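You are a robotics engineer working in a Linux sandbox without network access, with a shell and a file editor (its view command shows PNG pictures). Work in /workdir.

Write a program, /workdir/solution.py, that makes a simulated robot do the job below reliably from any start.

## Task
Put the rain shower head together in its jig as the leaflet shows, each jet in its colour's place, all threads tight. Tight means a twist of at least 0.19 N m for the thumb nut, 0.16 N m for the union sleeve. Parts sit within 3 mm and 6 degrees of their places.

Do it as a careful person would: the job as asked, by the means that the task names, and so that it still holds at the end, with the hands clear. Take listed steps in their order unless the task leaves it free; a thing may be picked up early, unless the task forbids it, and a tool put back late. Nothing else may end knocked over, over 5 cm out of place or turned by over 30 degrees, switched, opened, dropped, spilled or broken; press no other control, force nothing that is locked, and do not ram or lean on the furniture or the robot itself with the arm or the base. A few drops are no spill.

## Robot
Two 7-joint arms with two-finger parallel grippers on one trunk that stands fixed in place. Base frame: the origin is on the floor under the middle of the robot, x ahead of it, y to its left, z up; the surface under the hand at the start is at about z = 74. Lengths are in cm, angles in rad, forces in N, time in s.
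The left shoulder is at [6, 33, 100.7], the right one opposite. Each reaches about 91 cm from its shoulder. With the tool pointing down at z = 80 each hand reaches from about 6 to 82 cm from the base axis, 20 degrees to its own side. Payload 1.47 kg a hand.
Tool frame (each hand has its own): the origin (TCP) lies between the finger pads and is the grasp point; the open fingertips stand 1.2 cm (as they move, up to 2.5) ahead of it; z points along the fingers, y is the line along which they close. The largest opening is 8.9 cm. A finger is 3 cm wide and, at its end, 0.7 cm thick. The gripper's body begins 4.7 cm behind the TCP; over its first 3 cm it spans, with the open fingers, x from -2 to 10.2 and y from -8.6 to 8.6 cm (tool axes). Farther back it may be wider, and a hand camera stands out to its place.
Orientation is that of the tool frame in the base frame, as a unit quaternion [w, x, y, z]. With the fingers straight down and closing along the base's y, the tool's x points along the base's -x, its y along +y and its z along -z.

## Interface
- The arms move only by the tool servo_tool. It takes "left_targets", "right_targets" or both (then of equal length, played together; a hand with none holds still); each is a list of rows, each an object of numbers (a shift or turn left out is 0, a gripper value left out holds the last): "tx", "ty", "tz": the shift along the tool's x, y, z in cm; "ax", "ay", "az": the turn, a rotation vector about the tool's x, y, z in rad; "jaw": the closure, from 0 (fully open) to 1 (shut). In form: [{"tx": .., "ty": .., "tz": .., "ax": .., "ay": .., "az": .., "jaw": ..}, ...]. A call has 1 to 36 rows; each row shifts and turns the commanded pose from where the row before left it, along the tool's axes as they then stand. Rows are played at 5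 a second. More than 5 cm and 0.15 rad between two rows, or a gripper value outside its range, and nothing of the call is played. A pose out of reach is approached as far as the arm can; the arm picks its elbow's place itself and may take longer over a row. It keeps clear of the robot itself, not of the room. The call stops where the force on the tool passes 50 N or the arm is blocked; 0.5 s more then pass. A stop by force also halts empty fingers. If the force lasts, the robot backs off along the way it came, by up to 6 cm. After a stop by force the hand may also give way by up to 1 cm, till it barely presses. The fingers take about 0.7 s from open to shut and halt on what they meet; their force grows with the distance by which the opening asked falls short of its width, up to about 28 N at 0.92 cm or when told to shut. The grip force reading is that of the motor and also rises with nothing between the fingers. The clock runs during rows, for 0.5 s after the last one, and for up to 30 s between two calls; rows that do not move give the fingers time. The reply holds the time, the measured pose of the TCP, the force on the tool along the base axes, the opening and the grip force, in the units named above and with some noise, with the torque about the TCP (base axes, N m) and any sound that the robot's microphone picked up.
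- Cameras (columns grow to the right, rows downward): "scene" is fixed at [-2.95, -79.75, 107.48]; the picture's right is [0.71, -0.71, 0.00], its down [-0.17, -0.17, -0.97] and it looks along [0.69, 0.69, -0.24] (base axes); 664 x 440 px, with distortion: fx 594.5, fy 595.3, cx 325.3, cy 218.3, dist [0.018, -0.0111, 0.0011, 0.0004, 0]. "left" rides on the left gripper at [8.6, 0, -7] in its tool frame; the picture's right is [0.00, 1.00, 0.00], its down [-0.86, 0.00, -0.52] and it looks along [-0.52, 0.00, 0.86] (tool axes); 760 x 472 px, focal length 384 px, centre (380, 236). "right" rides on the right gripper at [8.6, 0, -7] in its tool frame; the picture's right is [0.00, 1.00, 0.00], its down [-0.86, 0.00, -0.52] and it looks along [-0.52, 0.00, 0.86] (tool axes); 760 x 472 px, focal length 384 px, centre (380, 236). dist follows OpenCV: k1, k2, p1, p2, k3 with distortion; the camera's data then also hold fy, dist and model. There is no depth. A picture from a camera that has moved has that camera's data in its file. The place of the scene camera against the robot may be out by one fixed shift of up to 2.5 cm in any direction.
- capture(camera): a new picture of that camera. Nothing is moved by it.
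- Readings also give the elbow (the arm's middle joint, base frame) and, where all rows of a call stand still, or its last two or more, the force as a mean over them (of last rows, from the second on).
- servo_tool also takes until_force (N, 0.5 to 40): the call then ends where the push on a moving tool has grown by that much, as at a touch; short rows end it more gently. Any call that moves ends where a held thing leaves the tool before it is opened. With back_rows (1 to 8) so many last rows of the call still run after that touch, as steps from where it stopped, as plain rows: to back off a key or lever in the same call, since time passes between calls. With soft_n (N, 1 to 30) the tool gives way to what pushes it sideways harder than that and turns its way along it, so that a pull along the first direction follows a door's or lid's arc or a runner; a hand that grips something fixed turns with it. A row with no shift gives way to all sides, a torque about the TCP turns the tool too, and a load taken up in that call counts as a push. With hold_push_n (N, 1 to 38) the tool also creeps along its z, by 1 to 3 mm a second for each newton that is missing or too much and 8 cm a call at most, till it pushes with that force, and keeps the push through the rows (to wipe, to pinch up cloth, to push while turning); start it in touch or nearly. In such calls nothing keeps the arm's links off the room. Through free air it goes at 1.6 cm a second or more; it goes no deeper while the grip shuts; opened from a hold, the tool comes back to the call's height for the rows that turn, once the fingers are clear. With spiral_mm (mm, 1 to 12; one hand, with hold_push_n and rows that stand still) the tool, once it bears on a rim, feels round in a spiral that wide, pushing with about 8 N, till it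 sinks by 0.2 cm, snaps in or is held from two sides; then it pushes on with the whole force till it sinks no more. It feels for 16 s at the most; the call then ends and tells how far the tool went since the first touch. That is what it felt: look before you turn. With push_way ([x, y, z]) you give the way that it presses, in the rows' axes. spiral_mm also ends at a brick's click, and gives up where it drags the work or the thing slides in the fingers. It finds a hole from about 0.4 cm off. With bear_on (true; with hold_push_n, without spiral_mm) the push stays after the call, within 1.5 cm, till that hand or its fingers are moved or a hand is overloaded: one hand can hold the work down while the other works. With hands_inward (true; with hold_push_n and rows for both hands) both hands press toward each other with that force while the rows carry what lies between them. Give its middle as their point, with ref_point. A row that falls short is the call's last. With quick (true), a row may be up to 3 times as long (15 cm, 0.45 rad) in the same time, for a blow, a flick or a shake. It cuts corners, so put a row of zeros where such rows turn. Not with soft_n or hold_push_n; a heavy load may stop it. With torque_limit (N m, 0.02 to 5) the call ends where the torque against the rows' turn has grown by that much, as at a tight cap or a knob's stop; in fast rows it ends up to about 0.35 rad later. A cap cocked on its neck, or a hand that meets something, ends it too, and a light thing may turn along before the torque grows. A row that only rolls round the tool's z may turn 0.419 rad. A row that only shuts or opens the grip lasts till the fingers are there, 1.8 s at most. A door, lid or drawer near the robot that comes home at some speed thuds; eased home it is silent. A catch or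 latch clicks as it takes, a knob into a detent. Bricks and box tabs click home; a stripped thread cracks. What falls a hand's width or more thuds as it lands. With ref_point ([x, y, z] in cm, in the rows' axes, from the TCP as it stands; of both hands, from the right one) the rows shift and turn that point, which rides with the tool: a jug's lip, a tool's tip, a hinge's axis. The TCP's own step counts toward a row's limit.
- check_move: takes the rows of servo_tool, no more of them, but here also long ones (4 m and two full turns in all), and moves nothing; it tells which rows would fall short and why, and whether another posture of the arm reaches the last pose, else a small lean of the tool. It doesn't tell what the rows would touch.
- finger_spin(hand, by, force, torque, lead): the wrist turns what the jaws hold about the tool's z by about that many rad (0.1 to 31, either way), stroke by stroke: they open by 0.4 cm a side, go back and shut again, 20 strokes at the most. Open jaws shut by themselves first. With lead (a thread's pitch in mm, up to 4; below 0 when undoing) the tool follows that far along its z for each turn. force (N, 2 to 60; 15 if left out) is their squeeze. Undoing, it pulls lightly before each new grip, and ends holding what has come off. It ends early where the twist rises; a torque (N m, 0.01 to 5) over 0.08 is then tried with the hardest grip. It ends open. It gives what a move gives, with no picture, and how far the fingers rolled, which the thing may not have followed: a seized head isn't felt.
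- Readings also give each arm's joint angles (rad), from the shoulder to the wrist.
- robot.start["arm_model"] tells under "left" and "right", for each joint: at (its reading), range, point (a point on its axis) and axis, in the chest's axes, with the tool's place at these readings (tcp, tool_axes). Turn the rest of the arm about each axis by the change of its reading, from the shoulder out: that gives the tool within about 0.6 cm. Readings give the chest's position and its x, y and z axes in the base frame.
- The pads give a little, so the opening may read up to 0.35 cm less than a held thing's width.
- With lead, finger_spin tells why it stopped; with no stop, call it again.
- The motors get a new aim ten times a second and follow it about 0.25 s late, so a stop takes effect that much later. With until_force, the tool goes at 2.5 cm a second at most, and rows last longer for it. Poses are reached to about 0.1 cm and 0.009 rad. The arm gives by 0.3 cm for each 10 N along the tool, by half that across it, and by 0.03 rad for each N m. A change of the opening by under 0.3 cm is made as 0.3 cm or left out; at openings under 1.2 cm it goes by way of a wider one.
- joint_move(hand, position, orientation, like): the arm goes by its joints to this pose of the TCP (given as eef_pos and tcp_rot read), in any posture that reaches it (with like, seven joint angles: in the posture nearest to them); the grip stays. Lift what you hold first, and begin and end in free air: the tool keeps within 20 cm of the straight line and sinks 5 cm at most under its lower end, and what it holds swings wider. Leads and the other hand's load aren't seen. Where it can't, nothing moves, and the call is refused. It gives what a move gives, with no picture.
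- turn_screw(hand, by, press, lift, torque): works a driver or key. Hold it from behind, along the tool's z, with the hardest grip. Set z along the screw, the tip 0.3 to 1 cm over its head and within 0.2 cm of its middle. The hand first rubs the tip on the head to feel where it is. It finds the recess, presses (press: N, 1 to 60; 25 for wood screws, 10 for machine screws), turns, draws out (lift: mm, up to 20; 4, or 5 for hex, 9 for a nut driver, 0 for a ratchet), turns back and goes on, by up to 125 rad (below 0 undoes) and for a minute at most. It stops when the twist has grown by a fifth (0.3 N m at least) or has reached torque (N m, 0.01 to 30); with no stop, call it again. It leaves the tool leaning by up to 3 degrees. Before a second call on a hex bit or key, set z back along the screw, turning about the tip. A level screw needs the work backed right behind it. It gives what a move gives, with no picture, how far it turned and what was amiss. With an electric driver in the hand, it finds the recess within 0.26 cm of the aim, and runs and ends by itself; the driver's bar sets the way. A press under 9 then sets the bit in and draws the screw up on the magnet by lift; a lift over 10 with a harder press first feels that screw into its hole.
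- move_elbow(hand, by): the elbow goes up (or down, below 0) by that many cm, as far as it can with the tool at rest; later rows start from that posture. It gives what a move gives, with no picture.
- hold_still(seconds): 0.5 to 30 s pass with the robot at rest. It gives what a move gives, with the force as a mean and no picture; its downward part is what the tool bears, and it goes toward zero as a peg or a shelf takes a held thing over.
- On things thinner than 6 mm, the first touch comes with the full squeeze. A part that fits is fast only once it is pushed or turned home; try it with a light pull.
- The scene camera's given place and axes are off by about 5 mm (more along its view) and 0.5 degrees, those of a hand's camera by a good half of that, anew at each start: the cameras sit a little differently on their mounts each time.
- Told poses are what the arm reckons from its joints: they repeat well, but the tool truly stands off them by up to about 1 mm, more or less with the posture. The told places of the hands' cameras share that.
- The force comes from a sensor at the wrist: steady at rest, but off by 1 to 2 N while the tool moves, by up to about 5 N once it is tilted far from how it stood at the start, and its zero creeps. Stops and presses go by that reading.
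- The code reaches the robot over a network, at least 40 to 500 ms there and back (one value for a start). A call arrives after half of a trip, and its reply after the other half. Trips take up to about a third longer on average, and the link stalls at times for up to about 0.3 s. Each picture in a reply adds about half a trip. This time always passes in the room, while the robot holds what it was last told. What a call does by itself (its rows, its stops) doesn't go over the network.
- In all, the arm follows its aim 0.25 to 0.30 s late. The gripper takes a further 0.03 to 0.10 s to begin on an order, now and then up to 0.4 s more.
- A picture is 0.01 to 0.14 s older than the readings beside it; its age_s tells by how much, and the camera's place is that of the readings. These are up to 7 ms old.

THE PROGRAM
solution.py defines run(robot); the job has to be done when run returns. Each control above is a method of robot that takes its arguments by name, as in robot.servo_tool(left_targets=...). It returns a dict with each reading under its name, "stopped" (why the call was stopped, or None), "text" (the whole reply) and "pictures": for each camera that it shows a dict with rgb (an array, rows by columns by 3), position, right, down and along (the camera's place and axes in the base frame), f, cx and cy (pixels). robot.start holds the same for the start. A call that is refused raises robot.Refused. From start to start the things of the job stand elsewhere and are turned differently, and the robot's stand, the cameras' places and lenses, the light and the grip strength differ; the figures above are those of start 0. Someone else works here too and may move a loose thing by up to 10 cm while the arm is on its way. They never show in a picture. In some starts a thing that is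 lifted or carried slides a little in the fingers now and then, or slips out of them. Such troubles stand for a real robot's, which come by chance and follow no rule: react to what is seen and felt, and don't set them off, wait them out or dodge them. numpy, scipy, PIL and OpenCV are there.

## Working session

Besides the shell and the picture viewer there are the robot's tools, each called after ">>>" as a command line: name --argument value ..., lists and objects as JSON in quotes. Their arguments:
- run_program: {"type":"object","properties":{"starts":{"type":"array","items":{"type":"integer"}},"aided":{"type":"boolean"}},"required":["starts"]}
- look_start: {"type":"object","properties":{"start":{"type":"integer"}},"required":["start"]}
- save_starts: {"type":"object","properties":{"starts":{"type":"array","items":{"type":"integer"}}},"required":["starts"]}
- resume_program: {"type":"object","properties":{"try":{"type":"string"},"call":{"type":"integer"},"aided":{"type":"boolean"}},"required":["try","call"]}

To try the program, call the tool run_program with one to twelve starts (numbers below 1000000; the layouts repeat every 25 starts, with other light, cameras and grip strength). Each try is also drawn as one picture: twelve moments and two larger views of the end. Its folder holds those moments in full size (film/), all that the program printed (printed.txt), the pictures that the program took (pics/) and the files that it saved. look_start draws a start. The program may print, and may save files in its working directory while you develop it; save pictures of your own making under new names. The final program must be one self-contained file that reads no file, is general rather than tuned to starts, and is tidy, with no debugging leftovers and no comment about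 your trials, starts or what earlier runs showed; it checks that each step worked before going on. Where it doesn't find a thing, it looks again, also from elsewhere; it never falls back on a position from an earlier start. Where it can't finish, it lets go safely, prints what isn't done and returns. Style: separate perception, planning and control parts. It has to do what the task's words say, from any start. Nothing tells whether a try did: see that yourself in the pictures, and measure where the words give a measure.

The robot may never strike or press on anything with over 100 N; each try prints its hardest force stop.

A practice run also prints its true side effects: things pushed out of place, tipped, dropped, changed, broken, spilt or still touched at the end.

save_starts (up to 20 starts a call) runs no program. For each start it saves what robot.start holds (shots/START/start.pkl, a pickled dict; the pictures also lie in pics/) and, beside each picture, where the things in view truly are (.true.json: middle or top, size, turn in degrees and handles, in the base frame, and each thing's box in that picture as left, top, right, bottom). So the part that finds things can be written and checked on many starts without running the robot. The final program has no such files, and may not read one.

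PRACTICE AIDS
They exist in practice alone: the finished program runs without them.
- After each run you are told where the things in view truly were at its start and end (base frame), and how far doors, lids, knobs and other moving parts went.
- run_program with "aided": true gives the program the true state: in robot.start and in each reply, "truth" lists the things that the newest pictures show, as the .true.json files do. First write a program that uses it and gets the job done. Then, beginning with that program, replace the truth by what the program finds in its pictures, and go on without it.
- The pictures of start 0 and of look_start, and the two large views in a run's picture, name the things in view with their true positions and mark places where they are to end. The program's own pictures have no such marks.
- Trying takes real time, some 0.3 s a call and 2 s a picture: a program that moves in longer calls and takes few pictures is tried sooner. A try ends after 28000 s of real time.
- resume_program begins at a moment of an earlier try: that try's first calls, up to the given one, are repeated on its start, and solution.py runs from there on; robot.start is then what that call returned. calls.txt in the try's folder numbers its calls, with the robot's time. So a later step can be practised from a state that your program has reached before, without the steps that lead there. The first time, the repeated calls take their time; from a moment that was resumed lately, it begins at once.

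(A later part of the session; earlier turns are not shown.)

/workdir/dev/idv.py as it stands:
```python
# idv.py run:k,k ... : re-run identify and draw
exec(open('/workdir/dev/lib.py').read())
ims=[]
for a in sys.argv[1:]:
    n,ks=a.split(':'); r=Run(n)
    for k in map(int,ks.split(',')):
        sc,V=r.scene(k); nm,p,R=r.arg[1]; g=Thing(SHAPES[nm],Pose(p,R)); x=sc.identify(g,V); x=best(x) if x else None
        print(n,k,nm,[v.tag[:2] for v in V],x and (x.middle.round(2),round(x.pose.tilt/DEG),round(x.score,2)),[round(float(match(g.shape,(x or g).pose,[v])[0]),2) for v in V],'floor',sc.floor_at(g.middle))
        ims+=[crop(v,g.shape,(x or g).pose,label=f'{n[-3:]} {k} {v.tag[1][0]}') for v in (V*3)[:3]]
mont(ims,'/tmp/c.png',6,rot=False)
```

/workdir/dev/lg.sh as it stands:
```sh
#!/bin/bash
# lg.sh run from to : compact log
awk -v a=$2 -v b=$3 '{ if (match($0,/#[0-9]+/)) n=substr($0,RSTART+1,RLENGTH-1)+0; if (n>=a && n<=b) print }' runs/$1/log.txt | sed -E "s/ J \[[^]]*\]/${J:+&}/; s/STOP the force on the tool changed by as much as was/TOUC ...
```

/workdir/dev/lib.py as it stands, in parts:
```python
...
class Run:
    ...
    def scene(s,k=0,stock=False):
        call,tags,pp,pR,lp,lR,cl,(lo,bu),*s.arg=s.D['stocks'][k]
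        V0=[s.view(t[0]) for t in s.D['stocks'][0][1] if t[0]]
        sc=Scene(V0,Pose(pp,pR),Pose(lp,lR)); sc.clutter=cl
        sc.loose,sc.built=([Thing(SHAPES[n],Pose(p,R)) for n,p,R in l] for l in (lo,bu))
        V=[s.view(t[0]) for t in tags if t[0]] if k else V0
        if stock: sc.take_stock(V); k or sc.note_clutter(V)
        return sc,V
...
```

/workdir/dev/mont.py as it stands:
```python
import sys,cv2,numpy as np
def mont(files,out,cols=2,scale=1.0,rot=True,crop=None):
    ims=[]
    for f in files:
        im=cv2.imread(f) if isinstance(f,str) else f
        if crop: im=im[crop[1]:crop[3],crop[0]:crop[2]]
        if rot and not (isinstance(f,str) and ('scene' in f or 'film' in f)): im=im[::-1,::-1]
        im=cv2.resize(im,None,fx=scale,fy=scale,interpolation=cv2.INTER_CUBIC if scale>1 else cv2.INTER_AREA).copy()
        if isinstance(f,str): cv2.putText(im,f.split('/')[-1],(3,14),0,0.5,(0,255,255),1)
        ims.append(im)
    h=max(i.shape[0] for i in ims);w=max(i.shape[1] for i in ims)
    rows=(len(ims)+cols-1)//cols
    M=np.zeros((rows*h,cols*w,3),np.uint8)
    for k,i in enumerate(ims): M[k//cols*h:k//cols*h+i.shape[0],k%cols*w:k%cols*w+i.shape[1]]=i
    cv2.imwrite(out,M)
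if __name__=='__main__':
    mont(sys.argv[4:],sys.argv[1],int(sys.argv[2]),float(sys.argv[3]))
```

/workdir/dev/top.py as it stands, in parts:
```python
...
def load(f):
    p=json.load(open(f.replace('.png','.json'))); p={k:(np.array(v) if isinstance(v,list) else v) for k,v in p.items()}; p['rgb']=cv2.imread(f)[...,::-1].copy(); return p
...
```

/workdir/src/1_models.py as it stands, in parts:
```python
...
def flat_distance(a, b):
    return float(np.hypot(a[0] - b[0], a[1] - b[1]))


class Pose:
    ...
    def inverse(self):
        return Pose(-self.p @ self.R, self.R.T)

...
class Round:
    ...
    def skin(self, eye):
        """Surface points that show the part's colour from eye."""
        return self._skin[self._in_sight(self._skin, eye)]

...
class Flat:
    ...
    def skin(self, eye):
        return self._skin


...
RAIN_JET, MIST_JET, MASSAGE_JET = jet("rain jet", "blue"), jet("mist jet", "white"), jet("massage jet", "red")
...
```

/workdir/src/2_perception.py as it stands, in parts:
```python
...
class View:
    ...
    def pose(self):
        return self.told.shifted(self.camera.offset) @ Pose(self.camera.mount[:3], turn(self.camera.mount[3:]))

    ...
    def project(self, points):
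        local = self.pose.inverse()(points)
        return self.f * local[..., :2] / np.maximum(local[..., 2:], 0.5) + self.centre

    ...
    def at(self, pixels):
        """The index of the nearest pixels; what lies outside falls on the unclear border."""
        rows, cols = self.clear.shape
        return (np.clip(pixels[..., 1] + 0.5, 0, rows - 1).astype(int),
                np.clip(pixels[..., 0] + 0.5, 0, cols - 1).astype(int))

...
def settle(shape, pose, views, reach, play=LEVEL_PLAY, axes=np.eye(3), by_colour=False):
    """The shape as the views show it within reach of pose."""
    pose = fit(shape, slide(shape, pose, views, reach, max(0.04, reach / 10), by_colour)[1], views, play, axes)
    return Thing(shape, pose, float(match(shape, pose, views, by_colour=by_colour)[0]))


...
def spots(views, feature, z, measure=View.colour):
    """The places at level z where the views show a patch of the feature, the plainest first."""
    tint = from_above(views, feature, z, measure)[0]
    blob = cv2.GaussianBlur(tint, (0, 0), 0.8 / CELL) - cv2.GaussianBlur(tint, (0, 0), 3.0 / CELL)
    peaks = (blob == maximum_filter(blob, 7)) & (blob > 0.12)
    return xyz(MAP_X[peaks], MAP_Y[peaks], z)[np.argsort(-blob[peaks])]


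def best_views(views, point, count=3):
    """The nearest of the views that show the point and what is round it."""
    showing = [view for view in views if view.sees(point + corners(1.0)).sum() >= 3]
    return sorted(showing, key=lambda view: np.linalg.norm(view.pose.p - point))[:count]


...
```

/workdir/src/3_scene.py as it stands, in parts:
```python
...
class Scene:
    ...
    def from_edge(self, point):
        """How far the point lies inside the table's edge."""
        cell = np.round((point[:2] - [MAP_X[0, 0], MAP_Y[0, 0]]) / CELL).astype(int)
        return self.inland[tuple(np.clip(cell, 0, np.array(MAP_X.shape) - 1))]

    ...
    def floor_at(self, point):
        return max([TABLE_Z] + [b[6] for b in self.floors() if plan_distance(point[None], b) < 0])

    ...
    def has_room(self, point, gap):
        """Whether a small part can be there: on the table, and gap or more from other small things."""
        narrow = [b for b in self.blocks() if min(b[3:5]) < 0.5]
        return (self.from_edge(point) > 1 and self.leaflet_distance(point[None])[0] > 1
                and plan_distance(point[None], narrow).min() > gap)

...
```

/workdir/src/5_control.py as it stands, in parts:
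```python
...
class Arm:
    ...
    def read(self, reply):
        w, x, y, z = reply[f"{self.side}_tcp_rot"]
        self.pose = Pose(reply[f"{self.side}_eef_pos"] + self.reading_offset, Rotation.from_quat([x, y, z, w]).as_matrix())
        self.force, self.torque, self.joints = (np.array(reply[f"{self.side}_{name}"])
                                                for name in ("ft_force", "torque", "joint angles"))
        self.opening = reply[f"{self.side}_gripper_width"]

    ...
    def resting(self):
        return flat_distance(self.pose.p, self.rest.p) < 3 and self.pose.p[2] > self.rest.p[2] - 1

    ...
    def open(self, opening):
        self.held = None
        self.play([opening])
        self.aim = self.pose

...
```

>>> run_program --starts '[110,113,116,117,118,119,120,121,122,123]' --aided true

```text
start 110: the program ran to its end; ended at 1097 s after 535 calls; force stops 0; side effects: none; picture: runs/021_start110/film.png
truly, at the start (base frame, cm): rain jet middle [64.0, 41.0, 75.0], turned 63.0 degrees; mist jet middle [50.2, 37.4, 75.0], turned 112.0 degrees; rain jet middle [71.1, 26.1, 75.0], turned 77.0 degrees; mist jet middle [59.7, 23.0, 75.0], turned -122.0 degrees; massage jet middle [73.1, 42.5, 75.0], turned -66.0 degrees; mist jet middle [48.6, 1.4, 75.0], turned -31.0 degrees; rain jet middle [52.0, 31.0, 75.0], turned -173.0 degrees; mist jet middle [57.6, 10.6, 75.0], turned -77.0 degrees; rain jet middle [69.7, 19.9, 75.0], turned 118.0 degrees; seal frame middle [73.7, -16.7, 74.8], turned 11.0 degrees; back cover middle [89.1, 42.2, 75.9], turned 91.0 degrees; flow limiter middle [72.0, -40.7, 74.8], turned 109.0 degrees; ball joint middle [47.4, -18.6, 76.3], turned -88.0 degrees; inlet filter middle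 [50.2, -29.6, 75.0], turned -177.0 degrees; thumb nut middle [55.5, -37.4, 74.8], turned -66.0 degrees; thumb nut middle [50.6, 17.9, 74.8], turned -11.0 degrees
truly, at the end (base frame, cm): back cover middle [71.7, 6.9, 77.5], turned 90.0 degrees; flow limiter middle [72.0, -40.7, 74.8], turned 109.0 degrees; ball joint middle [47.4, -18.6, 76.3], turned -88.0 degrees; inlet filter middle [50.2, -29.6, 75.0], turned -177.0 degrees; thumb nut middle [55.5, -37.4, 74.8], turned -66.0 degrees; thumb nut middle [50.6, 17.9, 74.8], turned -11.0 degrees; thumb nut middle [59.8, -20.2, 74.8], turned -147.0 degrees; thumb nut middle [55.5, -26.2, 74.8], turned 54.0 degrees; union sleeve middle [63.4, -43.8, 75.8], turned -95.0 degrees; fittings block middle [70.8, -34.0, 74.8], turned -90.0 degrees
left 0 real 1271

start 113: the program ran to its end; ended at 1222 s after 588 calls; force stops 0; side effects: none; picture: runs/021_start113/film.png
truly, at the start (base frame, cm): rain jet middle [55.7, 7.4, 75.0], turned -12.0 degrees; mist jet middle [60.7, 32.3, 75.0], turned 107.0 degrees; rain jet middle [52.5, 15.1, 75.0], turned -79.0 degrees; mist jet middle [52.0, 26.8, 75.0], turned 67.0 degrees; massage jet middle [55.6, 54.4, 75.0], turned -57.0 degrees; mist jet middle [60.3, -16.8, 75.0], turned -53.0 degrees; rain jet middle [64.7, 24.5, 75.0], turned 27.0 degrees; mist jet middle [59.9, 37.8, 75.0], turned -85.0 degrees; rain jet middle [57.4, -24.2, 75.0], turned 173.0 degrees; seal frame middle [74.2, -19.5, 74.8], turned -64.0 degrees; back cover middle [79.0, 50.3, 75.9], turned 47.0 degrees; flow limiter middle [54.4, -31.4, 74.8], turned 61.0 degrees; ball joint middle [50.7, -36.1, 76.3], turned -148.0 degrees; inlet filter middle [80.1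, -6.8, 75.0], turned 4.0 degrees; thumb nut middle [53.2, -14.0, 74.8], turned 89.0 degrees; thumb nut middle [60.8, -6.0, 74.8], turned 102.0 degrees
truly, at the end (base frame, cm): back cover middle [71.9, 6.9, 77.5], turned 0.0 degrees; flow limiter middle [54.4, -31.4, 74.8], turned 61.0 degrees; ball joint middle [50.7, -36.1, 76.3], turned -148.0 degrees; inlet filter middle [77.0, -8.8, 75.0], turned -114.0 degrees; thumb nut middle [53.2, -14.0, 74.8], turned 89.0 degrees; thumb nut middle [60.8, -6.0, 74.8], turned 102.0 degrees; thumb nut middle [48.8, -12.0, 74.8], turned -97.0 degrees; thumb nut middle [58.1, -0.6, 74.8], turned -4.0 degrees; union sleeve middle [53.7, -6.0, 75.8], turned 73.0 degrees; fittings block middle [70.8, -34.0, 74.8], turned -90.0 degrees
left 0 real 1488

start 116: the program ran to its end; ended at 18 s after 8 calls; force stops 0; side effects: none; picture: runs/021_start116/film.png
truly, at the start (base frame, cm): rain jet middle [51.2, 0.7, 75.0], turned 94.0 degrees; mist jet middle [60.5, 21.2, 75.0], turned -17.0 degrees; rain jet middle [50.7, -26.9, 75.0], turned 27.0 degrees; mist jet middle [54.5, 35.3, 75.0], turned -1.0 degrees; massage jet middle [57.6, -4.1, 75.0], turned 105.0 degrees; mist jet middle [51.3, 28.4, 75.0], turned -55.0 degrees; mist jet middle [73.5, 33.1, 75.0], turned 157.0 degrees; rain jet middle [60.4, 13.0, 75.0], turned -94.0 degrees; seal frame middle [72.3, -32.4, 74.8], turned 1.0 degrees; back cover middle [76.0, 17.3, 75.9], turned -113.0 degrees; flow limiter middle [57.0, -45.6, 74.8], turned 136.0 degrees; ball joint middle [59.8, -31.3, 76.3], turned 3.0 degrees; inlet filter middle [76.0, -62.5, 75.0], turned 142.0 degrees; thumb nut middle [56.3, -20.5, 74.8], turned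 14.0 degrees; thumb nut middle [82.4, -20.9, 74.8], turned 2.0 degrees; thumb nut middle [63.1, -21.7, 74.8], turned -13.0 degrees
truly, at the end (base frame, cm): rain jet middle [51.2, 0.7, 75.0], turned 94.0 degrees; mist jet middle [60.5, 21.2, 75.0], turned -17.0 degrees; rain jet middle [50.7, -26.9, 75.0], turned 27.0 degrees; mist jet middle [54.5, 35.3, 75.0], turned -1.0 degrees; massage jet middle [57.6, -4.1, 75.0], turned 105.0 degrees; mist jet middle [51.3, 28.4, 75.0], turned -55.0 degrees; rain jet middle [73.4, 40.0, 75.0], turned 128.0 degrees; mist jet middle [73.5, 33.1, 75.0], turned 157.0 degrees; rain jet middle [60.4, 13.0, 75.0], turned -94.0 degrees; seal frame middle [72.3, -32.4, 74.8], turned 1.0 degrees; back cover middle [76.0, 17.3, 75.9], turned -113.0 degrees; flow limiter middle [57.0, -45.6, 74.8], turned 136.0 degrees; ball joint middle [59.8, -31.3, 76.3], turned 3.0 degrees; inlet filter middle [76.0, -62.5, 75.0], turned 142.0 degrees; thumb nut middle [56.3, -20.5, 74.8], turned 14.0 degrees; thumb nut middle [82.4, -20.9, 74.8], turned 2.0 degrees
left 19 real 13

start 117: the program ran to its end; ended at 1412 s after 575 calls; force stops 0; side effects: none; picture: runs/021_start117/film.png
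truly, at the start (base frame, cm): rain jet middle [64.1, 17.1, 75.0], turned -163.0 degrees; mist jet middle [54.2, 41.8, 75.0], turned 174.0 degrees; rain jet middle [85.8, -14.5, 75.0], turned -107.0 degrees; mist jet middle [53.8, 17.2, 75.0], turned 89.0 degrees; massage jet middle [54.7, 7.9, 75.0], turned -98.0 degrees; mist jet middle [49.5, 5.7, 75.0], turned -177.0 degrees; rain jet middle [60.9, 26.9, 75.0], turned -66.0 degrees; mist jet middle [60.9, 33.0, 75.0], turned 61.0 degrees; rain jet middle [56.7, 0.5, 75.0], turned -126.0 degrees; seal frame middle [75.2, -29.6, 74.8], turned -91.0 degrees; back cover middle [76.3, 22.7, 75.9], turned -2.0 degrees; flow limiter middle [55.6, -9.3, 74.8], turned 22.0 degrees; ball joint middle [60.0, -49.1, 76.3], turned 28.0 degrees; inlet filter middle [51.3, -28.0, 75.0], turned -130.0 degrees; thumb nut middle [79.5, -16.4, 74.8], turned 149.0 degrees; thumb nut middle [59.4, -17.5, 74.8], turned 115.0 degrees
truly, at the end (base frame, cm): seal frame middle [71.7, -3.0, 75.8], turned 0.0 degrees; back cover middle [71.7, -3.1, 77.5], turned 0.0 degrees; flow limiter middle [55.6, -9.3, 74.8], turned 22.0 degrees; ball joint middle [60.0, -49.1, 76.3], turned 28.0 degrees; inlet filter middle [51.3, -28.0, 75.0], turned -130.0 degrees; thumb nut middle [79.5, -16.4, 74.8], turned 149.0 degrees; thumb nut middle [59.4, -17.5, 74.8], turned 115.0 degrees; thumb nut middle [53.5, -20.3, 74.8], turned 143.0 degrees; thumb nut middle [83.4, -50.5, 74.8], turned 148.0 degrees; union sleeve middle [59.8, -26.9, 75.8], turned 92.0 degrees; fittings block middle [70.8, -44.0, 74.8], turned -90.0 degrees
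left 0 real 1533

start 118: the program ran to its end; ended at 1715 s after 742 calls; force stops 0; side effects: none; picture: runs/021_start118/film.png
truly, at the start (base frame, cm): rain jet middle [60.8, 47.3, 75.0], turned 73.0 degrees; mist jet middle [57.8, 15.2, 75.0], turned 124.0 degrees; rain jet middle [50.9, 21.0, 75.0], turned -24.0 degrees; mist jet middle [50.8, 11.9, 75.0], turned -164.0 degrees; massage jet middle [50.8, 35.4, 75.0], turned -82.0 degrees; mist jet middle [70.5, 22.0, 75.0], turned 8.0 degrees; rain jet middle [55.1, 49.5, 75.0], turned -34.0 degrees; mist jet middle [59.8, 30.2, 75.0], turned 23.0 degrees; rain jet middle [63.3, 24.2, 75.0], turned 111.0 degrees; seal frame middle [76.7, -20.1, 74.8], turned -81.0 degrees; back cover middle [77.2, 44.1, 75.9], turned -46.0 degrees; flow limiter middle [53.8, -36.6, 74.8], turned 33.0 degrees; ball joint middle [72.1, -39.5, 76.3], turned 12.0 degrees; inlet filter middle [61.2, -22.5, 75.0], turned 67.0 degrees; thumb nut middle [86.2, 0.7, 74.8], turned 41.0 degrees; thumb nut middle [57.9, -7.1, 74.8], turned 59.0 degrees
truly, at the end (base frame, cm): rain jet middle [60.8, 47.3, 75.0], turned 73.0 degrees; mist jet middle [57.8, 15.2, 75.0], turned 124.0 degrees; rain jet middle [50.9, 21.0, 75.0], turned -24.0 degrees; mist jet middle [50.8, 11.9, 75.0], turned -164.0 degrees; massage jet middle [50.8, 35.4, 75.0], turned -82.0 degrees; mist jet middle [70.4, 21.6, 75.0], turned 9.0 degrees; rain jet middle [55.1, 49.5, 75.0], turned -34.0 degrees; mist jet middle [59.8, 30.2, 75.0], turned 23.0 degrees; rain jet middle [63.3, 24.2, 75.0], turned 111.0 degrees; seal frame middle [82.0, -20.5, 74.8], turned -81.0 degrees; back cover middle [71.8, 7.1, 77.4], turned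 -90.0 degrees; ball joint middle [71.9, 7.1, 82.0], turned 42.0 degrees; inlet filter middle [71.9, 7.2, 84.2], turned 37.0 degrees; thumb nut middle [78.1, 13.3, 77.6], turned -109.0 degrees; thumb nut middle [65.5, 13.4, 78.2], turned 62.0 degrees; thumb nut middle [57.5, -11.9, 74.8], turned 78.0 degrees
left 0 real 2058

start 119: the program ran to its end; ended at 1408 s after 604 calls; force stops 0; side effects: none; picture: runs/021_start119/film.png
truly, at the start (base frame, cm): rain jet middle [44.6, 35.0, 75.0], turned 28.0 degrees; mist jet middle [53.8, 51.7, 75.0], turned -147.0 degrees; rain jet middle [79.7, 7.3, 75.0], turned 164.0 degrees; mist jet middle [52.7, -0.8, 75.0], turned -109.0 degrees; massage jet middle [45.4, 42.7, 75.0], turned 32.0 degrees; mist jet middle [79.3, -4.8, 75.0], turned 130.0 degrees; rain jet middle [45.4, 29.5, 75.0], turned 118.0 degrees; mist jet middle [43.3, 53.3, 75.0], turned 111.0 degrees; rain jet middle [41.0, -4.7, 75.0], turned -6.0 degrees; seal frame middle [63.5, -17.7, 74.8], turned 161.0 degrees; back cover middle [63.6, 32.5, 75.9], turned 133.0 degrees; flow limiter middle [61.0, -5.0, 74.8], turned -118.0 degrees; ball joint middle [78.8, -38.6, 76.3], turned -138.0 degrees; inlet filter middle [48.5, -38.4, 75.0], turned 4.0 degrees; thumb nut middle [50.1, -5.6, 74.8], turned 1.0 degrees; thumb nut middle [51.8, 12.5, 74.8], turned 106.0 degrees
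truly, at the end (base frame, cm): seal frame middle [66.9, 6.9, 75.8], turned -180.0 degrees; back cover middle [66.8, 6.9, 77.5], turned 90.0 degrees; flow limiter middle [61.0, -5.0, 74.8], turned -118.0 degrees; inlet filter middle [48.5, -38.4, 75.0], turned 4.0 degrees; thumb nut middle [50.1, -5.6, 74.8], turned 1.0 degrees; thumb nut middle [51.8, 12.5, 74.8], turned 106.0 degrees; thumb nut middle [47.3, 4.4, 74.8], turned -53.0 degrees; thumb nut middle [46.0, -29.8, 74.8], turned -152.0 degrees; union sleeve middle [72.4, -44.2, 75.8], turned 42.0 degrees; fittings block middle [65.8, -34.0, 74.8], turned -90.0 degrees
left 0 real 1585

start 120: the program ran to its end; ended at 2043 s after 951 calls; force stops 0; side effects: none; picture: runs/021_start120/film.png
truly, at the start (base frame, cm): rain jet middle [53.2, 15.0, 75.0], turned 164.0 degrees; mist jet middle [38.8, 23.1, 75.0], turned 7.0 degrees; rain jet middle [46.8, 17.9, 75.0], turned 80.0 degrees; mist jet middle [48.1, -1.8, 75.0], turned -35.0 degrees; massage jet middle [36.1, 35.6, 75.0], turned -116.0 degrees; mist jet middle [60.1, 14.6, 75.0], turned 27.0 degrees; rain jet middle [42.0, 6.4, 75.0], turned -139.0 degrees; mist jet middle [71.2, 22.9, 75.0], turned 176.0 degrees; rain jet middle [47.0, -17.4, 75.0], turned -167.0 degrees; seal frame middle [62.3, -22.9, 74.8], turned -94.0 degrees; back cover middle [58.9, 30.2, 75.9], turned -173.0 degrees; flow limiter middle [44.6, -28.1, 74.8], turned 111.0 degrees; ball joint middle [67.1, -45.2, 76.3], turned -160.0 degrees; inlet filter middle [80.9, -25.5, 75.0], turned -77.0 degrees; thumb nut middle [47.5, 7.8, 74.8], turned 80.0 degrees; thumb nut middle [58.4, -49.9, 74.8], turned 77.0 degrees
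truly, at the end (base frame, cm): seal frame middle [61.7, 2.1, 75.8], turned 0.0 degrees; back cover middle [61.7, 2.1, 77.5], turned 180.0 degrees; flow limiter middle [44.6, -28.1, 74.8], turned 111.0 degrees; ball joint middle [67.1, -45.2, 76.3], turned -160.0 degrees; inlet filter middle [80.9, -25.5, 75.0], turned -77.0 degrees; thumb nut middle [47.5, 7.8, 74.8], turned 80.0 degrees; thumb nut middle [58.4, -49.9, 74.8], turned 77.0 degrees; thumb nut middle [42.2, 1.3, 74.8], turned 15.0 degrees; thumb nut middle [48.5, -44.0, 74.8], turned 173.0 degrees; union sleeve middle [48.0, -37.8, 75.8], turned -112.0 degrees; fittings block middle [60.8, -39.0, 74.8], turned -90.0 degrees
left 0 real 2326

start 121: the program ran to its end; ended at 1188 s after 572 calls; force stops 0; side effects: none; picture: runs/021_start121/film.png
truly, at the start (base frame, cm): rain jet middle [42.0, 21.4, 75.0], turned 165.0 degrees; mist jet middle [43.4, 4.9, 75.0], turned 178.0 degrees; rain jet middle [49.2, 5.0, 75.0], turned -157.0 degrees; mist jet middle [50.6, 41.9, 75.0], turned 132.0 degrees; massage jet middle [63.8, 32.9, 75.0], turned 81.0 degrees; mist jet middle [48.6, 18.3, 75.0], turned -170.0 degrees; rain jet middle [69.7, 6.0, 75.0], turned -115.0 degrees; mist jet middle [45.3, -9.2, 75.0], turned 8.0 degrees; rain jet middle [46.9, -3.8, 75.0], turned -168.0 degrees; seal frame middle [64.6, -35.7, 74.8], turned -98.0 degrees; back cover middle [62.8, 18.0, 75.9], turned -94.0 degrees; flow limiter middle [78.3, -43.2, 74.8], turned -79.0 degrees; ball joint middle [44.1, -45.4, 76.3], turned -157.0 degrees; inlet filter middle [62.7, -61.3, 75.0], turned -125.0 degrees; thumb nut middle [75.0, -11.7, 74.8], turned 145.0 degrees; thumb nut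 middle [42.5, -50.6, 74.8], turned -123.0 degrees
truly, at the end (base frame, cm): back cover middle [61.7, -8.1, 77.5], turned -90.0 degrees; flow limiter middle [78.3, -43.2, 74.8], turned -79.0 degrees; ball joint middle [44.1, -45.4, 76.3], turned -157.0 degrees; inlet filter middle [62.7, -61.3, 75.0], turned -125.0 degrees; thumb nut middle [75.0, -11.7, 74.8], turned 145.0 degrees; thumb nut middle [42.5, -50.6, 74.8], turned -123.0 degrees; thumb nut middle [56.6, -20.7, 74.8], turned 51.0 degrees; thumb nut middle [44.9, -38.7, 74.8], turned -132.0 degrees; union sleeve middle [47.5, -29.7, 75.8], turned 161.0 degrees; fittings block middle [60.8, -49.0, 74.8], turned -90.0 degrees
left 0 real 1420

start 122: the program ran to its end; ended at 27 s after 9 calls; force stops 0; side effects: none; picture: runs/021_start122/film.png
truly, at the start (base frame, cm): rain jet middle [45.7, 6.0, 75.0], turned 175.0 degrees; mist jet middle [48.6, 17.5, 75.0], turned 115.0 degrees; rain jet middle [48.3, -4.7, 75.0], turned -67.0 degrees; mist jet middle [52.2, 28.6, 75.0], turned 19.0 degrees; massage jet middle [45.8, 43.4, 75.0], turned 180.0 degrees; mist jet middle [46.3, 24.8, 75.0], turned -162.0 degrees; rain jet middle [50.6, 3.4, 75.0], turned 20.0 degrees; mist jet middle [52.0, 41.8, 75.0], turned -76.0 degrees; rain jet middle [45.9, -33.2, 75.0], turned 36.0 degrees; seal frame middle [68.1, -26.5, 74.8], turned -95.0 degrees; back cover middle [70.0, 25.1, 75.9], turned -152.0 degrees; flow limiter middle [69.7, -11.8, 74.8], turned -158.0 degrees; ball joint middle [52.7, -37.4, 76.3], turned -121.0 degrees; inlet filter middle [78.9, -44.0, 75.0], turned 47.0 degrees; thumb nut middle [46.9, -18.6, 74.8], turned -17.0 degrees; thumb nut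 middle [48.0, -40.0, 74.8], turned 25.0 degrees
truly, at the end (base frame, cm): rain jet middle [45.7, 6.0, 75.0], turned 175.0 degrees; mist jet middle [48.6, 17.5, 75.0], turned 115.0 degrees; rain jet middle [48.3, -4.7, 75.0], turned -67.0 degrees; mist jet middle [52.2, 28.6, 75.0], turned 19.0 degrees; massage jet middle [45.8, 43.4, 75.0], turned 180.0 degrees; mist jet middle [46.3, 24.8, 75.0], turned -162.0 degrees; rain jet middle [50.6, 3.4, 75.0], turned 20.0 degrees; mist jet middle [52.0, 41.8, 75.0], turned -76.0 degrees; rain jet middle [45.9, -33.2, 75.0], turned 36.0 degrees; seal frame middle [68.1, -26.5, 74.8], turned -95.0 degrees; back cover middle [70.0, 25.1, 75.9], turned -152.0 degrees; flow limiter middle [69.7, -11.8, 74.8], turned -158.0 degrees; ball joint middle [52.7, -37.4, 76.3], turned -121.0 degrees; inlet filter middle [78.9, -44.0, 75.0], turned 47.0 degrees; thumb nut middle [46.9, -18.6, 74.8], turned -17.0 degrees; thumb nut middle [48.0, -40.0, 74.8], turned 25.0 degrees
left 19 real 20

start 123: the program ran to its end; ended at 1994 s after 988 calls; force stops 0; side effects: none; picture: runs/021_start123/film.png
truly, at the start (base frame, cm): rain jet middle [71.6, 28.4, 75.0], turned 125.0 degrees; mist jet middle [65.6, 22.1, 75.0], turned -51.0 degrees; rain jet middle [33.9, 1.3, 75.0], turned -36.0 degrees; mist jet middle [58.2, 16.2, 75.0], turned -91.0 degrees; massage jet middle [34.9, 45.0, 75.0], turned -144.0 degrees; mist jet middle [38.4, 22.8, 75.0], turned -139.0 degrees; rain jet middle [51.8, 16.1, 75.0], turned -100.0 degrees; mist jet middle [38.9, 14.5, 75.0], turned 11.0 degrees; rain jet middle [34.2, 9.1, 75.0], turned 138.0 degrees; seal frame middle [52.8, -24.0, 74.8], turned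 -87.0 degrees; back cover middle [49.1, 35.4, 75.9], turned 90.0 degrees; flow limiter middle [38.3, -7.2, 74.8], turned -37.0 degrees; ball joint middle [51.7, -43.1, 76.3], turned 96.0 degrees; inlet filter middle [44.5, -52.6, 75.0], turned 61.0 degrees; thumb nut middle [44.1, -11.2, 74.8], turned 81.0 degrees; thumb nut middle [33.2, -10.6, 74.8], turned 90.0 degrees
truly, at the end (base frame, cm): rain jet middle [71.6, 28.4, 75.0], turned 125.0 degrees; mist jet middle [65.6, 22.1, 75.0], turned -51.0 degrees; rain jet middle [33.9, 1.3, 75.0], turned -36.0 degrees; mist jet middle [58.2, 16.1, 75.0], turned -90.0 degrees; massage jet middle [34.9, 45.0, 75.0], turned -144.0 degrees; mist jet middle [38.4, 22.8, 75.0], turned -139.0 degrees; rain jet middle [51.8, 16.1, 75.0], turned -100.0 degrees; mist jet middle [38.9, 14.5, 75.0], turned 11.0 degrees; rain jet middle [34.2, 9.1, 75.0], turned 138.0 degrees; seal frame middle [52.8, -24.0, 74.8], turned -87.0 degrees; back cover middle [51.8, 1.9, 77.4], turned 90.0 degrees; ball joint middle [51.8, 2.0, 82.0], turned 124.0 degrees; inlet filter middle [51.8, 2.0, 84.2], turned 98.0 degrees; thumb nut middle [58.1, 8.3, 77.6], turned -105.0 degrees; thumb nut middle [51.9, -60.0, 74.8], turned 69.0 degrees; thumb nut middle [45.5, 8.3, 78.2], turned 49.0 degrees
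left 0 real 2295
```

```bash
cd /workdir; python3 dev/ev.py 021
```

```text
== 110 11 fitted oor3 #46 MODE front #130 massage DROP (k2 z5.6 t117 .61) (k3 z5.6 t115 .60) (k5 z5.6 t116 .61) (k7 z5.6 t116 .62) rg l [41 30>-90 -26] (k8 z5.0 t0 .93) #349 rain FAKE slide (k9 z5.0 t0 .86) #401 seal DROP (k11 z4.7 t0 .96) #466 cov DROP (k13 z6.6 t15 .86) rg l [16 11>0 15] (k14 z4.6 t0 .90)
== 113 11 fitted  #49 MODE front #58 rain DROP (k2 z6.0 t0 .91) rg l [-15 15>0 15] (k3 z5.0 t0 .90) #132 mist FAKE slide (k4 z5.0 t0 .95) #198 mist DROP (k6 z6.0 t0 .72) rg l [-90 15>-30 15] (k7 z5.0 t0 .94) #305 rain DROP (k9 z5.0 t0 .89) #362 mist DROP (k11 z6.0 t0 .92) rg l [-15 15>-30 15] (k12 z5.0 t0 .95) #459 seal DROP (k14 z5.6 t5 .95) rg r [-34 -2>0 0] (k15 z4.7 t0 .94) #541 cov DROP (k17 z4.7 t0 .89)
== 116 0 fitted oor2 #1 Stopped the right arm fell short of its aim. Not done rain, mist, rain, mist, massage, m
== 117 11 fitted oor1 #55 MODE front #100 rain DROP (k2 z6.2 t116 .64) rg l [-80 42>-90 -14] (k3 z5.0 t1 .40) #177 mist DROP (k5 z6.2 t9 .69) rg l [-70 15>-30 6] (k6 z5.1 t0 .95) #311 mist DROP (k8 z5.9 t0 .92) rg r [30 15>30 15] (k9 z5.1 t0 .94) #411 seal DROP (k11 z4.7 t1 .85) #474 cov DROP (k13 none) (k14 none) (k15 z7.9 t5 .70) rg l [-29 17>0 15] (k16 z4.7 t0 .85)
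== 118 7 fitted  #46 MODE back #55 cov DROP (k2 z5.7 t7 .89) rg l [14 23>0 30] (k3 z4.6 t0 .92) rg l [-15 54>-30 54] #129 nut DROP (k5 z7.6 t0 .87) rg l [-30 15>-30 15] (k6 z4.7 t0 .91) T47[.04 .02 .28] #305 nut DROP (k8 z4.7 t1 .89) #356 lim DROP (k10 z4.8 t0 .88) #428 slv DROP (k12 z8.2 t77 .43) (k13 none) (k14 z6.5 t108 .64) #471 slv there is no way to grip it (k16 none) (k17 none) (k18 none) (k19 none) (k21 none) (k22 none) (k23 none) (k25 z8.7 t0 .71) rg l [-30 15>-30 15] (k26 z5.8 t0 .80) T21[.28] #696 flt DROP (k28 z4.7 t69 .68) fit r [134 -28>60 41]
== 119 11 fitted oor3 #53 MODE front #98 rain DROP (k2 z5.9 t66 .68) rg l [-26 54>-30 -12] (k3 z4.9 t0 .91) #211 mist DROP (k5 z5.0 t0 .97) #283 mist DROP (k7 none) (k8 none) (k9 none) (k10 none) (k12 z5.9 t52 .78) rg r [90 30>30 -18] (k13 z5.0 t0 .95) #431 rain DROP (k15 z5.0 t179 .68) rg r [45 54>90 -11] (k16 z5.2 t116 .61) rg r [97 42>90 -14] (k17 z5.0 t0 .92) #560 cov FAKE slide (k18 z4.6 t0 .86)
== 120 11 fitted oor3 #52 MODE front #118 mist DROP (k3 z6.0 t0 .94) rg l [-15 0>-30 0] (k4 z5.0 t0 .95) (k6 none) #255 massage it is nowhere in sight (k10 none) #319 massage it is nowhere in sight (k14 none) #380 massage it is nowhere in sight (k18 none) #447 massage it is nowhere in sight (k22 none) #512 massage it is nowhere in sight (k26 none) (k29 z5.0 t0 .87) #626 mist DROP (k31 z6.0 t0 .92) rg l [-90 0>-30 0] (k32 z5.0 t0 .94) #742 rain DROP (k34 z6.4 t48 .68) rg r [61 15>30 55] (k35 z5.0 t0 .92) #825 seal DROP (k37 z6.8 t11 .93) rg r [-4 6>30 15] (k38 z4.7 t1 .96) #906 cov moved (k40 z4.7 t0 .87)
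== 121 11 fitted oor1 #49 MODE front #76 mist DROP (k2 z5.0 t0 .94) #152 mist FAKE slide (k3 z5.0 t0 .96) #200 massage FAKE slide (k4 z5.0 t0 .88) #246 mist DROP (k6 z6.0 t0 .92) rg r [30 0>0 0] (k7 z5.0 t1 .97) #336 mist FAKE slide (k8 z5.0 t0 .94) #381 rain DROP (k10 z5.0 t1 .92) #437 seal DROP (k12 z4.7 t0 .97) #493 cov DROP (k14 none) (k15 z7.4 t1 .87) rg l [-31 14>-30 15] (k16 z4.6 t0 .88)
== 122 0 fitted oor1 #2 Stopped the right arm fell short of its aim. Not done rain, mist, rain, mist, massage, m
== 123 7 fitted oor2 #50 MODE back #59 cov DROP (k2 z5.7 t8 .91) rg l [-14 7>0 0] (k3 z4.6 t1 .91) #110 cov slid (k4 z4.6 t0 .90) #155 nut DROP (k6 z4.7 t0 .94) #185 nut it found no way there; nothing moved (k7 z4.7 t0 .91) T45[.03 .25] #303 nut DROP (k9 z5.2 t91 .61) (k10 none) (k11 none) (k13 z5.2 t91 .58) (k15 z5.2 t90 .59) rg l [-16 42>-90 -21] (k16 z4.7 t1 .90) #472 ball DROP (k18 z6.5 t95 .67) fit r [82 -28>45 67] #505 ball SLIP right (k20 none) (k21 none) (k22 none) (k23 none) (k25 z5.0 t96 .77) rg r [-19 15>-30 15] (k26 z4.9 t96 .79) fit r [-30 -20>45 76] #638 slv DROP (k28 z8.7 t0 .61) (k29 none) (k30 none) (k31 none) (k33 z8.6 t0 .60) (k34 none) (k35 none) (k37 z8.7 t0 .59) (k38 none) (k39 none) rg r [30 0>30 0] (k40 z5.8 t0 .83) #825 slv it found no way there; nothing moved (k42 z5.8 t0 .78) T18[.03 .03 .03 .28] #937 flt DROP (k44 z5.0 t0 .86)
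```

```bash
cd /workdir; for s in 116 122; do J=1 W=400 dev/lg.sh 021_start$s 0 3 | head -3; done;  J=1 W=200 dev/lg.sh 021_start123 183 186 | grep -v SEE; grep -h "out of reach" runs/021_start1{10,17,19,20,21,23}/log.txt | sed -E 's/ F \[.* J / /; s/hand out of reach, approached as far as the arm can//; s/\(1 is at the shoulder\)//; s/ +/ /g' | cut -c1-215; python3 - <<'E'
import pickle,glob,numpy as np
np.set_printoptions(precision=1,suppress=True,linewidth=200)
J=[];P=[]
for f in glob.glob('/workdir/shots/*/start.pkl'):
    s=pickle.load(open(f,'rb')); J.append(s['left_joint angles']+s['right_joint angles']); P.append(s['left_eef_pos']+s['right_eef_pos'])
print(len(J),np.min(J,0),np.max(J,0),np.min(P,0),np.max(P,0),sep='\n')
E
```

```text
 #1 2.6 get_bearings r n29 [50.93 -36.67 97.14] [125 0] F [0.2 0.1 0.2] Tz 0.0 w 8.88 0.1 J [-2.3 -1.8 0.8 2. 1.5 2.4 3.1] ['right hand out of reach, approached as far as the arm can: row 8 (row 8: joint 7 at its end (1 is at the shoulder); short by 0.8 cm and 0.07 rad)']
Stopped: the right arm fell short of its aim. Not done: rain jet, mist jet, rain jet, mist jet, massage jet, mist jet, rain jet, mist jet, rain jet, seal frame, back cover, thumb nut, thumb nut, thumb nut, thumb nut, flow limiter, ball joint, union sleeve, inlet filter.
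 #2 3.5 let_go r n1 [50.92 -36.63 97.19] [125 0] F [0.2 0. 0.] Tz 0.01 w 8.88 0.1 J [-2.3 -1.8 0.8 2. 1.5 2.4 3.1] 
 #1 3.0 get_bearings r n36 [51.08 -35.02 98.19] [-132 0] F [-0.3 0. 0.] Tz 0.0 w 8.88 0.1 J [2.2 -1.8 -0.7 1.9 -1.6 2.4 -3.1] ['right hand out of reach, approached as far as the arm can: row 7 (row 7: joint 7 at its end (1 is at the shoulder); short by 0.1 cm and 0.052 rad)']
 #2 7.0 get_bearings r n16 [59.49 -21.21 94.19] [118 0] F [0.1 0.1 0.] Tz 0.01 w 8.88 0.0 J [2.5 -1.7 -1. 1.7 -1.6 2.1 -1.1] 
Stopped: the right arm fell short of its aim. Not done: rain jet, mist jet, rain jet, mist jet, massage jet, mist jet, rain jet, mist jet, rain jet, seal frame, back cover, thumb nut, thumb nut, thumb nut, thumb nut, flow limiter, ball joint, union sleeve, inlet filter.
 #184 367.5 insert/travel r n16 [57.08 6.44 83.27] [60 0] F [-0.1 0.6 0.1] Tz -0.01 w 2.4 26.4 J [-1.9 -1. 2.2 1.3 0.7 1.2 -0.8] 
 #185 373.0 travel/retire r n24 [58.95 -56.03 89.92] [-20 0] F [-0.2 0.7 -0.3] Tz -0.02 w 2.4 26.0 J [-2.6 -0.8 1.9 1.6 0.8 1.3 -0.6] 
thumb nut: it found no way there; nothing moved
 #186 374.4 travel/retire r n3 [58.93 -56.05 89.91] [-20 0] F [-0.1 0.6 -0.1] Tz -0.02 w 2.4 25.7 J [-2.6 -0.8 1.9 1.6 0.8 1.3 -0.6] 
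 #361 714.6 travel/retire l n14 [58.20 50.68 88.92] [24 -2] [-0.5 1.3 1.1 0.5 2.2 -1.7 -2.8] ['left : row 11 (row 11: joint 6 at its end ; short by 1.0 cm and 0.017 rad)']
 #441 892.0 lay_seal r n1 [68.02 6.78 84.48] [87 20] [ 0.4 1.4 0.6 0.3 -0.2 1.4 -1. ] ['right : row 1 (row 1: the arm is stretched; short by 0.4 cm and 0.0 rad)']
 #443 894.1 lay_seal r n1 [68.12 6.82 84.31] [87 20] [ 0.3 1.3 0.5 0.5 -0.1 1.4 -1. ] ['right : row 1 (row 1: the arm is stretched; short by 0.4 cm and 0.0 rad)']
 #546 1348.8 travel/retire l n17 [59.57 42.57 88.11] [65 -8] [-0.4 1.3 1. 0.4 2.4 -1.7 -2. ] ['left : row 10 (row 10: joint 6 at its end ; short by 2.3 cm and 0.122 rad)']
 #401 958.1 travel/retire l n16 [58.61 53.61 89.70] [18 0] [-0.5 1.2 1. 0.5 2.2 -1.6 -3. ] ['left : row 14 (row 14: joint 6 at its end ; short by 0.9 cm and 0.017 rad)']
 #439 1036.7 travel/retire r n15 [58.08 -52.65 89.96] [-17 3] [-3.1 -1.3 1.6 1. -1.8 -1.7 2.5] ['right : row 13 (row 13: joint 1, 6 at its end ; short by 2.1 cm and 0.052 rad']
 #572 1342.7 travel/retire l n16 [58.10 51.17 89.27] [42 -3] [-0.5 1.2 1. 0.5 2.3 -1.7 -2.5] ['left : row 12 (row 12: joint 6 at its end ; short by 1.7 cm and 0.122 rad)']
 #816 1735.1 travel/retire r n10 [59.37 -51.96 88.75] [-17 2] [-0.5 1.2 1. 0.5 2.2 -1.6 -2.9] ['right : row 8 (row 8: joint 6 at its end ; short by 2.8 cm and 0.035 rad)']
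 #870 1869.8 travel/retire r n25 [58.53 -48.52 89.09] [16 -3] [-0.1 1.3 -1. 0.5 -2.2 -1.7 2.4] ['right : row 19 (row 19: joint 6 at its end ; short by 0.9 cm and 0.07 rad)']
 #879 1904.8 travel/retire r n13 [58.75 -52.34 89.36] [-15 1] [-0.5 1.3 1.1 0.4 2.2 -1.6 -3. ] ['right : row 11 (row 11: joint 6 at its end ; short by 2.2 cm and 0.052 rad)']
 #392 803.8 travel/retire r n25 [58.11 -51.84 89.92] [-5 -1] [-0.2 1.3 -1.1 0.5 -2.2 -1.7 2.6] ['right : row 22 (row 22: joint 6 at its end ; short by 1.9 cm and 0.105 rad)']
 #513 1034.4 travel/retire l n14 [58.42 50.49 89.98] [24 -1] [-0.5 1.2 0.9 0.5 2.3 -1.6 -2.8] ['left : row 11 (row 11: joint 6 at its end ; short by 0.9 cm and 0.017 rad)']
 #629 1288.0 travel/retire r n16 [58.49 -52.65 89.84] [-16 5] [-3.1 -1.3 1.6 1. -1.8 -1.6 2.5] ['right : row 14 (row 14: joint 1, 6 at its end ; short by 2.0 cm and 0.052 rad']
32
[ 0.1 -0.9 -1.1  1.8 -0.6  1.1 -2.9  0.5 -0.8 -1.2  1.9 -0.7  1.1 -2.7]
[ 1.5  0.   0.1  2.3 -0.   1.6 -2.3  1.7 -0.   0.1  2.2  0.   1.6 -2.3]
[ 36.8   8.7  98.2  36.9 -32.9  98. ]
[ 51.9  30.9 108.8  47.1  -5.9 108.8]
```

>>> save_starts --starts '[116,122,141,147,166,172,191,197,216,222]'

```text
shots/116: start.pkl, pics/000_scene.true.json, pics/000_right.true.json, pics/000_left.true.json
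shots/122: start.pkl, pics/000_scene.true.json, pics/000_right.true.json, pics/000_left.true.json
shots/141: start.pkl, pics/000_scene.true.json, pics/000_right.true.json, pics/000_left.true.json
shots/147: start.pkl, pics/000_scene.true.json, pics/000_right.true.json, pics/000_left.true.json
shots/166: start.pkl, pics/000_scene.true.json, pics/000_right.true.json, pics/000_left.true.json
shots/172: start.pkl, pics/000_scene.true.json, pics/000_right.true.json, pics/000_left.true.json
shots/191: start.pkl, pics/000_scene.true.json, pics/000_right.true.json, pics/000_left.true.json
shots/197: start.pkl, pics/000_scene.true.json, pics/000_right.true.json, pics/000_left.true.json
shots/216: start.pkl, pics/000_scene.true.json, pics/000_right.true.json, pics/000_left.true.json
shots/222: start.pkl, pics/000_scene.true.json, pics/000_right.true.json, pics/000_left.true.json
```

```bash
cd /workdir; python3 - <<'E'
import pickle,glob,numpy as np
np.set_printoptions(precision=2,suppress=True,linewidth=200)
for n in (16,22,116,122,141,147,166,172):
    s=pickle.load(open(f'/workdir/shots/{n}/start.pkl','rb')); print(n,np.array(s['right_joint angles']),s['right_eef_pos'],s['right_tcp_rot'],s['left_eef_pos'])
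E
head -4 runs/021_start116/calls.txt | cut -c1-300
```

```text
16 [ 1.52 -0.84 -0.97  2.23 -0.67  1.5  -2.34] [42.12, -25.93, 101.33] [0.0, 0.0, 1.0, 0.0] [37.76, 10.31, 108.02]
22 [ 1.32 -0.63 -1.1   2.22 -0.58  1.29 -2.65] [46.11, -32.92, 98.0] [0.0, -0.001, 1.0, -0.001] [38.17, 8.69, 107.69]
116 [-1.14 -0.68  0.91  2.21  0.52  1.42  2.7 ] [43.11, -31.54, 102.25] [0.0, 0.0, 1.0, 0.0] [38.25, 8.47, 106.27]
122 [ 1.43 -0.48 -1.25  2.07 -0.48  1.27 -2.77] [50.05, -33.86, 99.16] [0.001, 0.0, 1.0, 0.0] [43.63, 15.28, 101.13]
141 [ 1.41 -0.53 -1.26  2.06 -0.52  1.3  -2.79] [49.92, -36.01, 99.35] [0.0, -0.001, 1.0, 0.0] [44.39, 13.18, 101.34]
147 [-1.16 -0.36  0.97  2.01  0.3   1.35  2.85] [48.48, -34.31, 104.19] [0.0, 0.001, 1.0, 0.0] [37.67, 10.67, 107.19]
166 [ 1.3  -0.76 -0.71  2.13 -0.47  1.62 -2.43] [38.27, -26.01, 108.8] [0.001, 0.0, 1.0, 0.0] [38.56, 6.56, 107.25]
172 [ 1.27 -0.75 -0.72  2.2  -0.47  1.56 -2.43] [38.48, -25.81, 106.51] [0.002, 0.0, 1.0, -0.002] [44.57, 12.44, 101.7]
1 2.6 s servo_tool
2 3.5 s servo_tool
3 4.7 s servo_tool
4 5.6 s servo_tool
```

```bash
cd /workdir; grep -h -B1 "n0 {" runs/02[01]*/log.txt | grep -v SEE | sed -E 's/.* w ([0-9.]+) .* J (\[[^]]*\]).*/\1 \2/; s/ +/ /g' | tr '\n' ' ' | sed 's/--/\n/g' | awk '{ if ($0 ~ /\[ ?-?[0-9.]+ -[0-9]/) print }' | cut -c1-110 | head -12; grep -c "n0 {" runs/021*/log.txt | cut -d: -f2 | tr '\n' ' '; J=1 W=200 dev/lg.sh 021_start123 186 190 | grep -v SEE | sed -E 's/ F \[.* J / /'; J=1 W=200 dev/lg.sh 021_start123 825 829 | grep -v SEE | sed -E 's/ F \[.* J / /'; grep -E "STOCK|LEADS|massage" runs/021_start120/log.txt | cut -c1-200 | head -9
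```

```text
 0.0 [ 2.2 -0.5 -2.4 1.7 -0.4 1.1 0.2] 0.0 [-0.2 0.4 -0.2 1.6 0.1 1.1 -0.1] 
 0.0 [ 2. -0.6 -2.3 1.7 -0.5 1.1 0.2] 0.0 [-0.2 0.4 -0.3 1.6 0.1 1.1 -0.1] 
 3.27 [-2.7 -0.7 2.1 1.7 0.6 1.2 -0.4] 3.27 [-0.2 0.4 -0.2 1.6 0.1 1.1 -0.1] 
 0.0 [-2.8 -0.7 2.1 1.7 0.6 1.2 -0.4] 0.0 [-0.2 0.4 -0.2 1.6 0.1 1.1 -0.1] 
 0.0 [ 2.2 -0.5 -2.5 1.7 -0.3 1.1 0.1] 0.0 [-0.2 0.4 -0.2 1.6 0.1 1.1 -0.1] 
 0.0 [ 2.1 -0.5 -2.3 1.7 -0.4 1.1 0.2] 0.0 [-0.2 0.4 -0.2 1.6 0.1 1.1 -0.1] 
 0.0 [ 2.2 -0.5 -2.5 1.7 -0.3 1.1 0.1] 0.0 [-0.2 0.4 -0.2 1.6 0.1 1.1 -0.1] 
 0.0 [-2.8 -0.6 2.2 1.7 0.6 1.2 -0.4] 0.0 [-0.2 0.4 -0.2 1.6 0.1 1.1 -0.1] 
 0.0 [ 2.2 -0.5 -2.4 1.7 -0.4 1.1 0.2] 0.0 [-0.2 0.4 -0.3 1.6 0.1 1.1 -0.1] 
 0.0 [ 2. -0.6 -2.2 1.6 -0.5 1.1 0.3] 0.0 [-0.2 0.4 -0.2 1.6 0.1 1.1 -0.1] 
 0.0 [ 2.2 -0.5 -2.5 1.7 -0.3 1.1 0.2] 0.0 [-0.2 0.4 -0.2 1.6 0.1 1.1 -0.1] 
 8.88 [-2.5 -1.8 0.6 1.8 1.6 2.6 3.1] 8.88 [-0.2 0.4 -0.2 1.6 0.1 1.1 -0.1] 
3 1 1 1 2 4 13 3 1 10  #186 374.4 travel/retire r n3 [58.93 -56.05 89.91] [-20 0] [-2.6 -0.8 1.9 1.6 0.8 1.3 -0.6] 
 #187 375.8 travel/retire r n3 [58.92 -56.07 89.89] [-20 0] [-2.6 -0.8 1.9 1.6 0.8 1.3 -0.6] 
 #188 379.5 travel/retire r n0 {'hand': 'right', 'position': [59.0, -56.0, 93.0]} [59.05 -56.15 92.90] [-20 0] [-0.2 0.4 -0.2 1.6 0.1 1.1 -0.1] 
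 #189 382.0 put_down/travel r n9 [52.04 -59.99 78.36] [0 0] [-0.3 0.5 -0.2 2. 0.1 0.7 -0.6] 
 #190 385.4 let_go/put_down r n14 {uf=2.5} [52.08 -60.05 76.72] [0 0] [-0.4 0.5 -0.2 2. 0.1 0.7 -0.6] 
 #825 1705.0 travel/retire r n22 [58.92 -55.98 90.06] [-20 0] [1.9 -0.7 -2.1 1.7 -0.6 1.2 0.3] 
union sleeve: it found no way there; nothing moved
 #826 1706.4 travel/retire r n3 [58.98 -56.01 90.11] [-20 0] [1.9 -0.7 -2.1 1.7 -0.6 1.2 0.3] 
 #827 1707.8 travel/retire r n3 [58.93 -56.00 90.12] [-20 0] [1.9 -0.7 -2.1 1.7 -0.6 1.2 0.3] 
 #828 1709.2 travel/retire r n3 [58.91 -55.98 90.10] [-20 0] [1.9 -0.7 -2.1 1.7 -0.6 1.2 0.3] 
 #829 1710.4 let_go r n1 [58.91 -55.97 90.10] [-20 0] [1.9 -0.7 -2.1 1.7 -0.6 1.2 0.3] HEARD thud 
 STOCK missing [('massage jet', 1)] cpu 9.3
 LEADS #52 k1 [] cpu 2.0 true [([36.1, 35.6, 75.0], 0)]
 LEADS #133 k2 [('[64.43 2.86 76.01]', 1, 0.88), ('[91.71 32.18 75.47]', 61, 0.47), ('[94.71 -37.06 75.25]', 115, 0.37), ('[89.27 -27.81 75.47]', 61, 0.36)] cpu 20.4 true [([61.8, 6.2, 75.5], 0), ([48
 LEADS #196 k5 [] cpu 1.4 true [([36.1, 35.6, 75.0], 0)]
 SEE #206 NOTFOUND massage jet [61.67 2.15 74.40] tilt 0.0 yaw -0.0 score 1.00  
ID k6 massage jet none 
 LEADS #230 k7 [] cpu 1.7 true [([36.1, 35.6, 75.0], 0)]
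 LEADS #255 k8 [] cpu 3.0 true [([36.1, 35.6, 75.0], 0)]
massage jet: it is nowhere in sight
```

```bash
cd /workdir; cat > /tmp/b6.py <<'E'
exec(open('/workdir/dev/lib.py').read())
r=Run('021_start120'); sc,V=r.scene(1); p=np.array([36.1,35.6,75.4])
print(sc.from_edge(p),sc.has_room(p,.3),sc.floor_at(p),[(t.shape.name,t.middle,t.score) for t in sc.loose if flat_distance(t.middle,p)<5],len(best_views(V,p)),spots(V,'red',75.4))
print([(t.shape.name[:4],round(t.score,2)) for t in sc.loose])
th=settle(MASSAGE_JET,MASSAGE_JET.resting(p,74),best_views(V,p),1); print(th.score,th.middle)
for v in best_views(V,p): print(np.median(v.tone[v.at(v.project(th.pose(MASSAGE_JET.skin(th.pose.inverse()(v.pose.p)))))],0),v.camera.table_tone)
E
python3 /tmp/b6.py; python3 dev/idv.py 021_start117:3 021_start118:12,14,16 021_start119:7,12 021_start123:28 021_start120:29 | cut -c1-60,95-
```

```text
0.764 False 74.0 [] 1 [[36.  35.6 75.4]]
[('seal', 1.0), ('thum', 1.0), ('mist', 1.0), ('thum', 1.0), ('mist', 1.0), ('mist', 1.0), ('mist', 1.0), ('thum', 1.0), ('flow', 1.0), ('back', 1.0), ('rain', 1.0), ('rain', 1.0), ('rain', 1.0), ('rain', 1.0), ('inle', 1.0), ('unio', 1.0), ('ball', 1.0), ('thum', 1.0)]
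0.8489638849960733 [35.91 35.74 75.01]
[ 1.06  0.01 -0.49] [-0.18 -0.16  4.69]
021_start117 3 rain jet [(141, 'right'), (144, 'right'), (14 75.02]), 1, 0.4) [0.23, 0.36, 0.43] floor 74.0
021_start118 12 union sleeve [(446, 'left'), (449, 'left'), 1, 78.22]), 77, 0.43) [0.65, 0.38, 0.26] floor 74.0
021_start118 14 union sleeve [(468, 'right'), (471, 'right'), 108, 0.64) [0.68, 0.6] floor 74.0
021_start118 16 union sleeve [(487, 'left'), (490, 'left'), 0.03] floor 76.80750292939655
021_start119 7 mist jet [(298, 'left'), (301, 'left'), (304,floor 74.0
021_start119 12 mist jet [(367, 'right'), (370, 'right'), (3, 75.86]), 52, 0.78) [0.93, 0.8, 0.62] floor 74.95
021_start123 28 union sleeve [(655, 'right'), (658, 'right')0.86, 78.67]), 0, 0.61) [0.45, 0.66, 0.54] floor 76.811220222263
021_start120 29 massage jet [(590, 'left'), (593, 'left'), (, 74.98]), 0, 0.87) [0.75, 0.82, 0.86] floor 74.0
```

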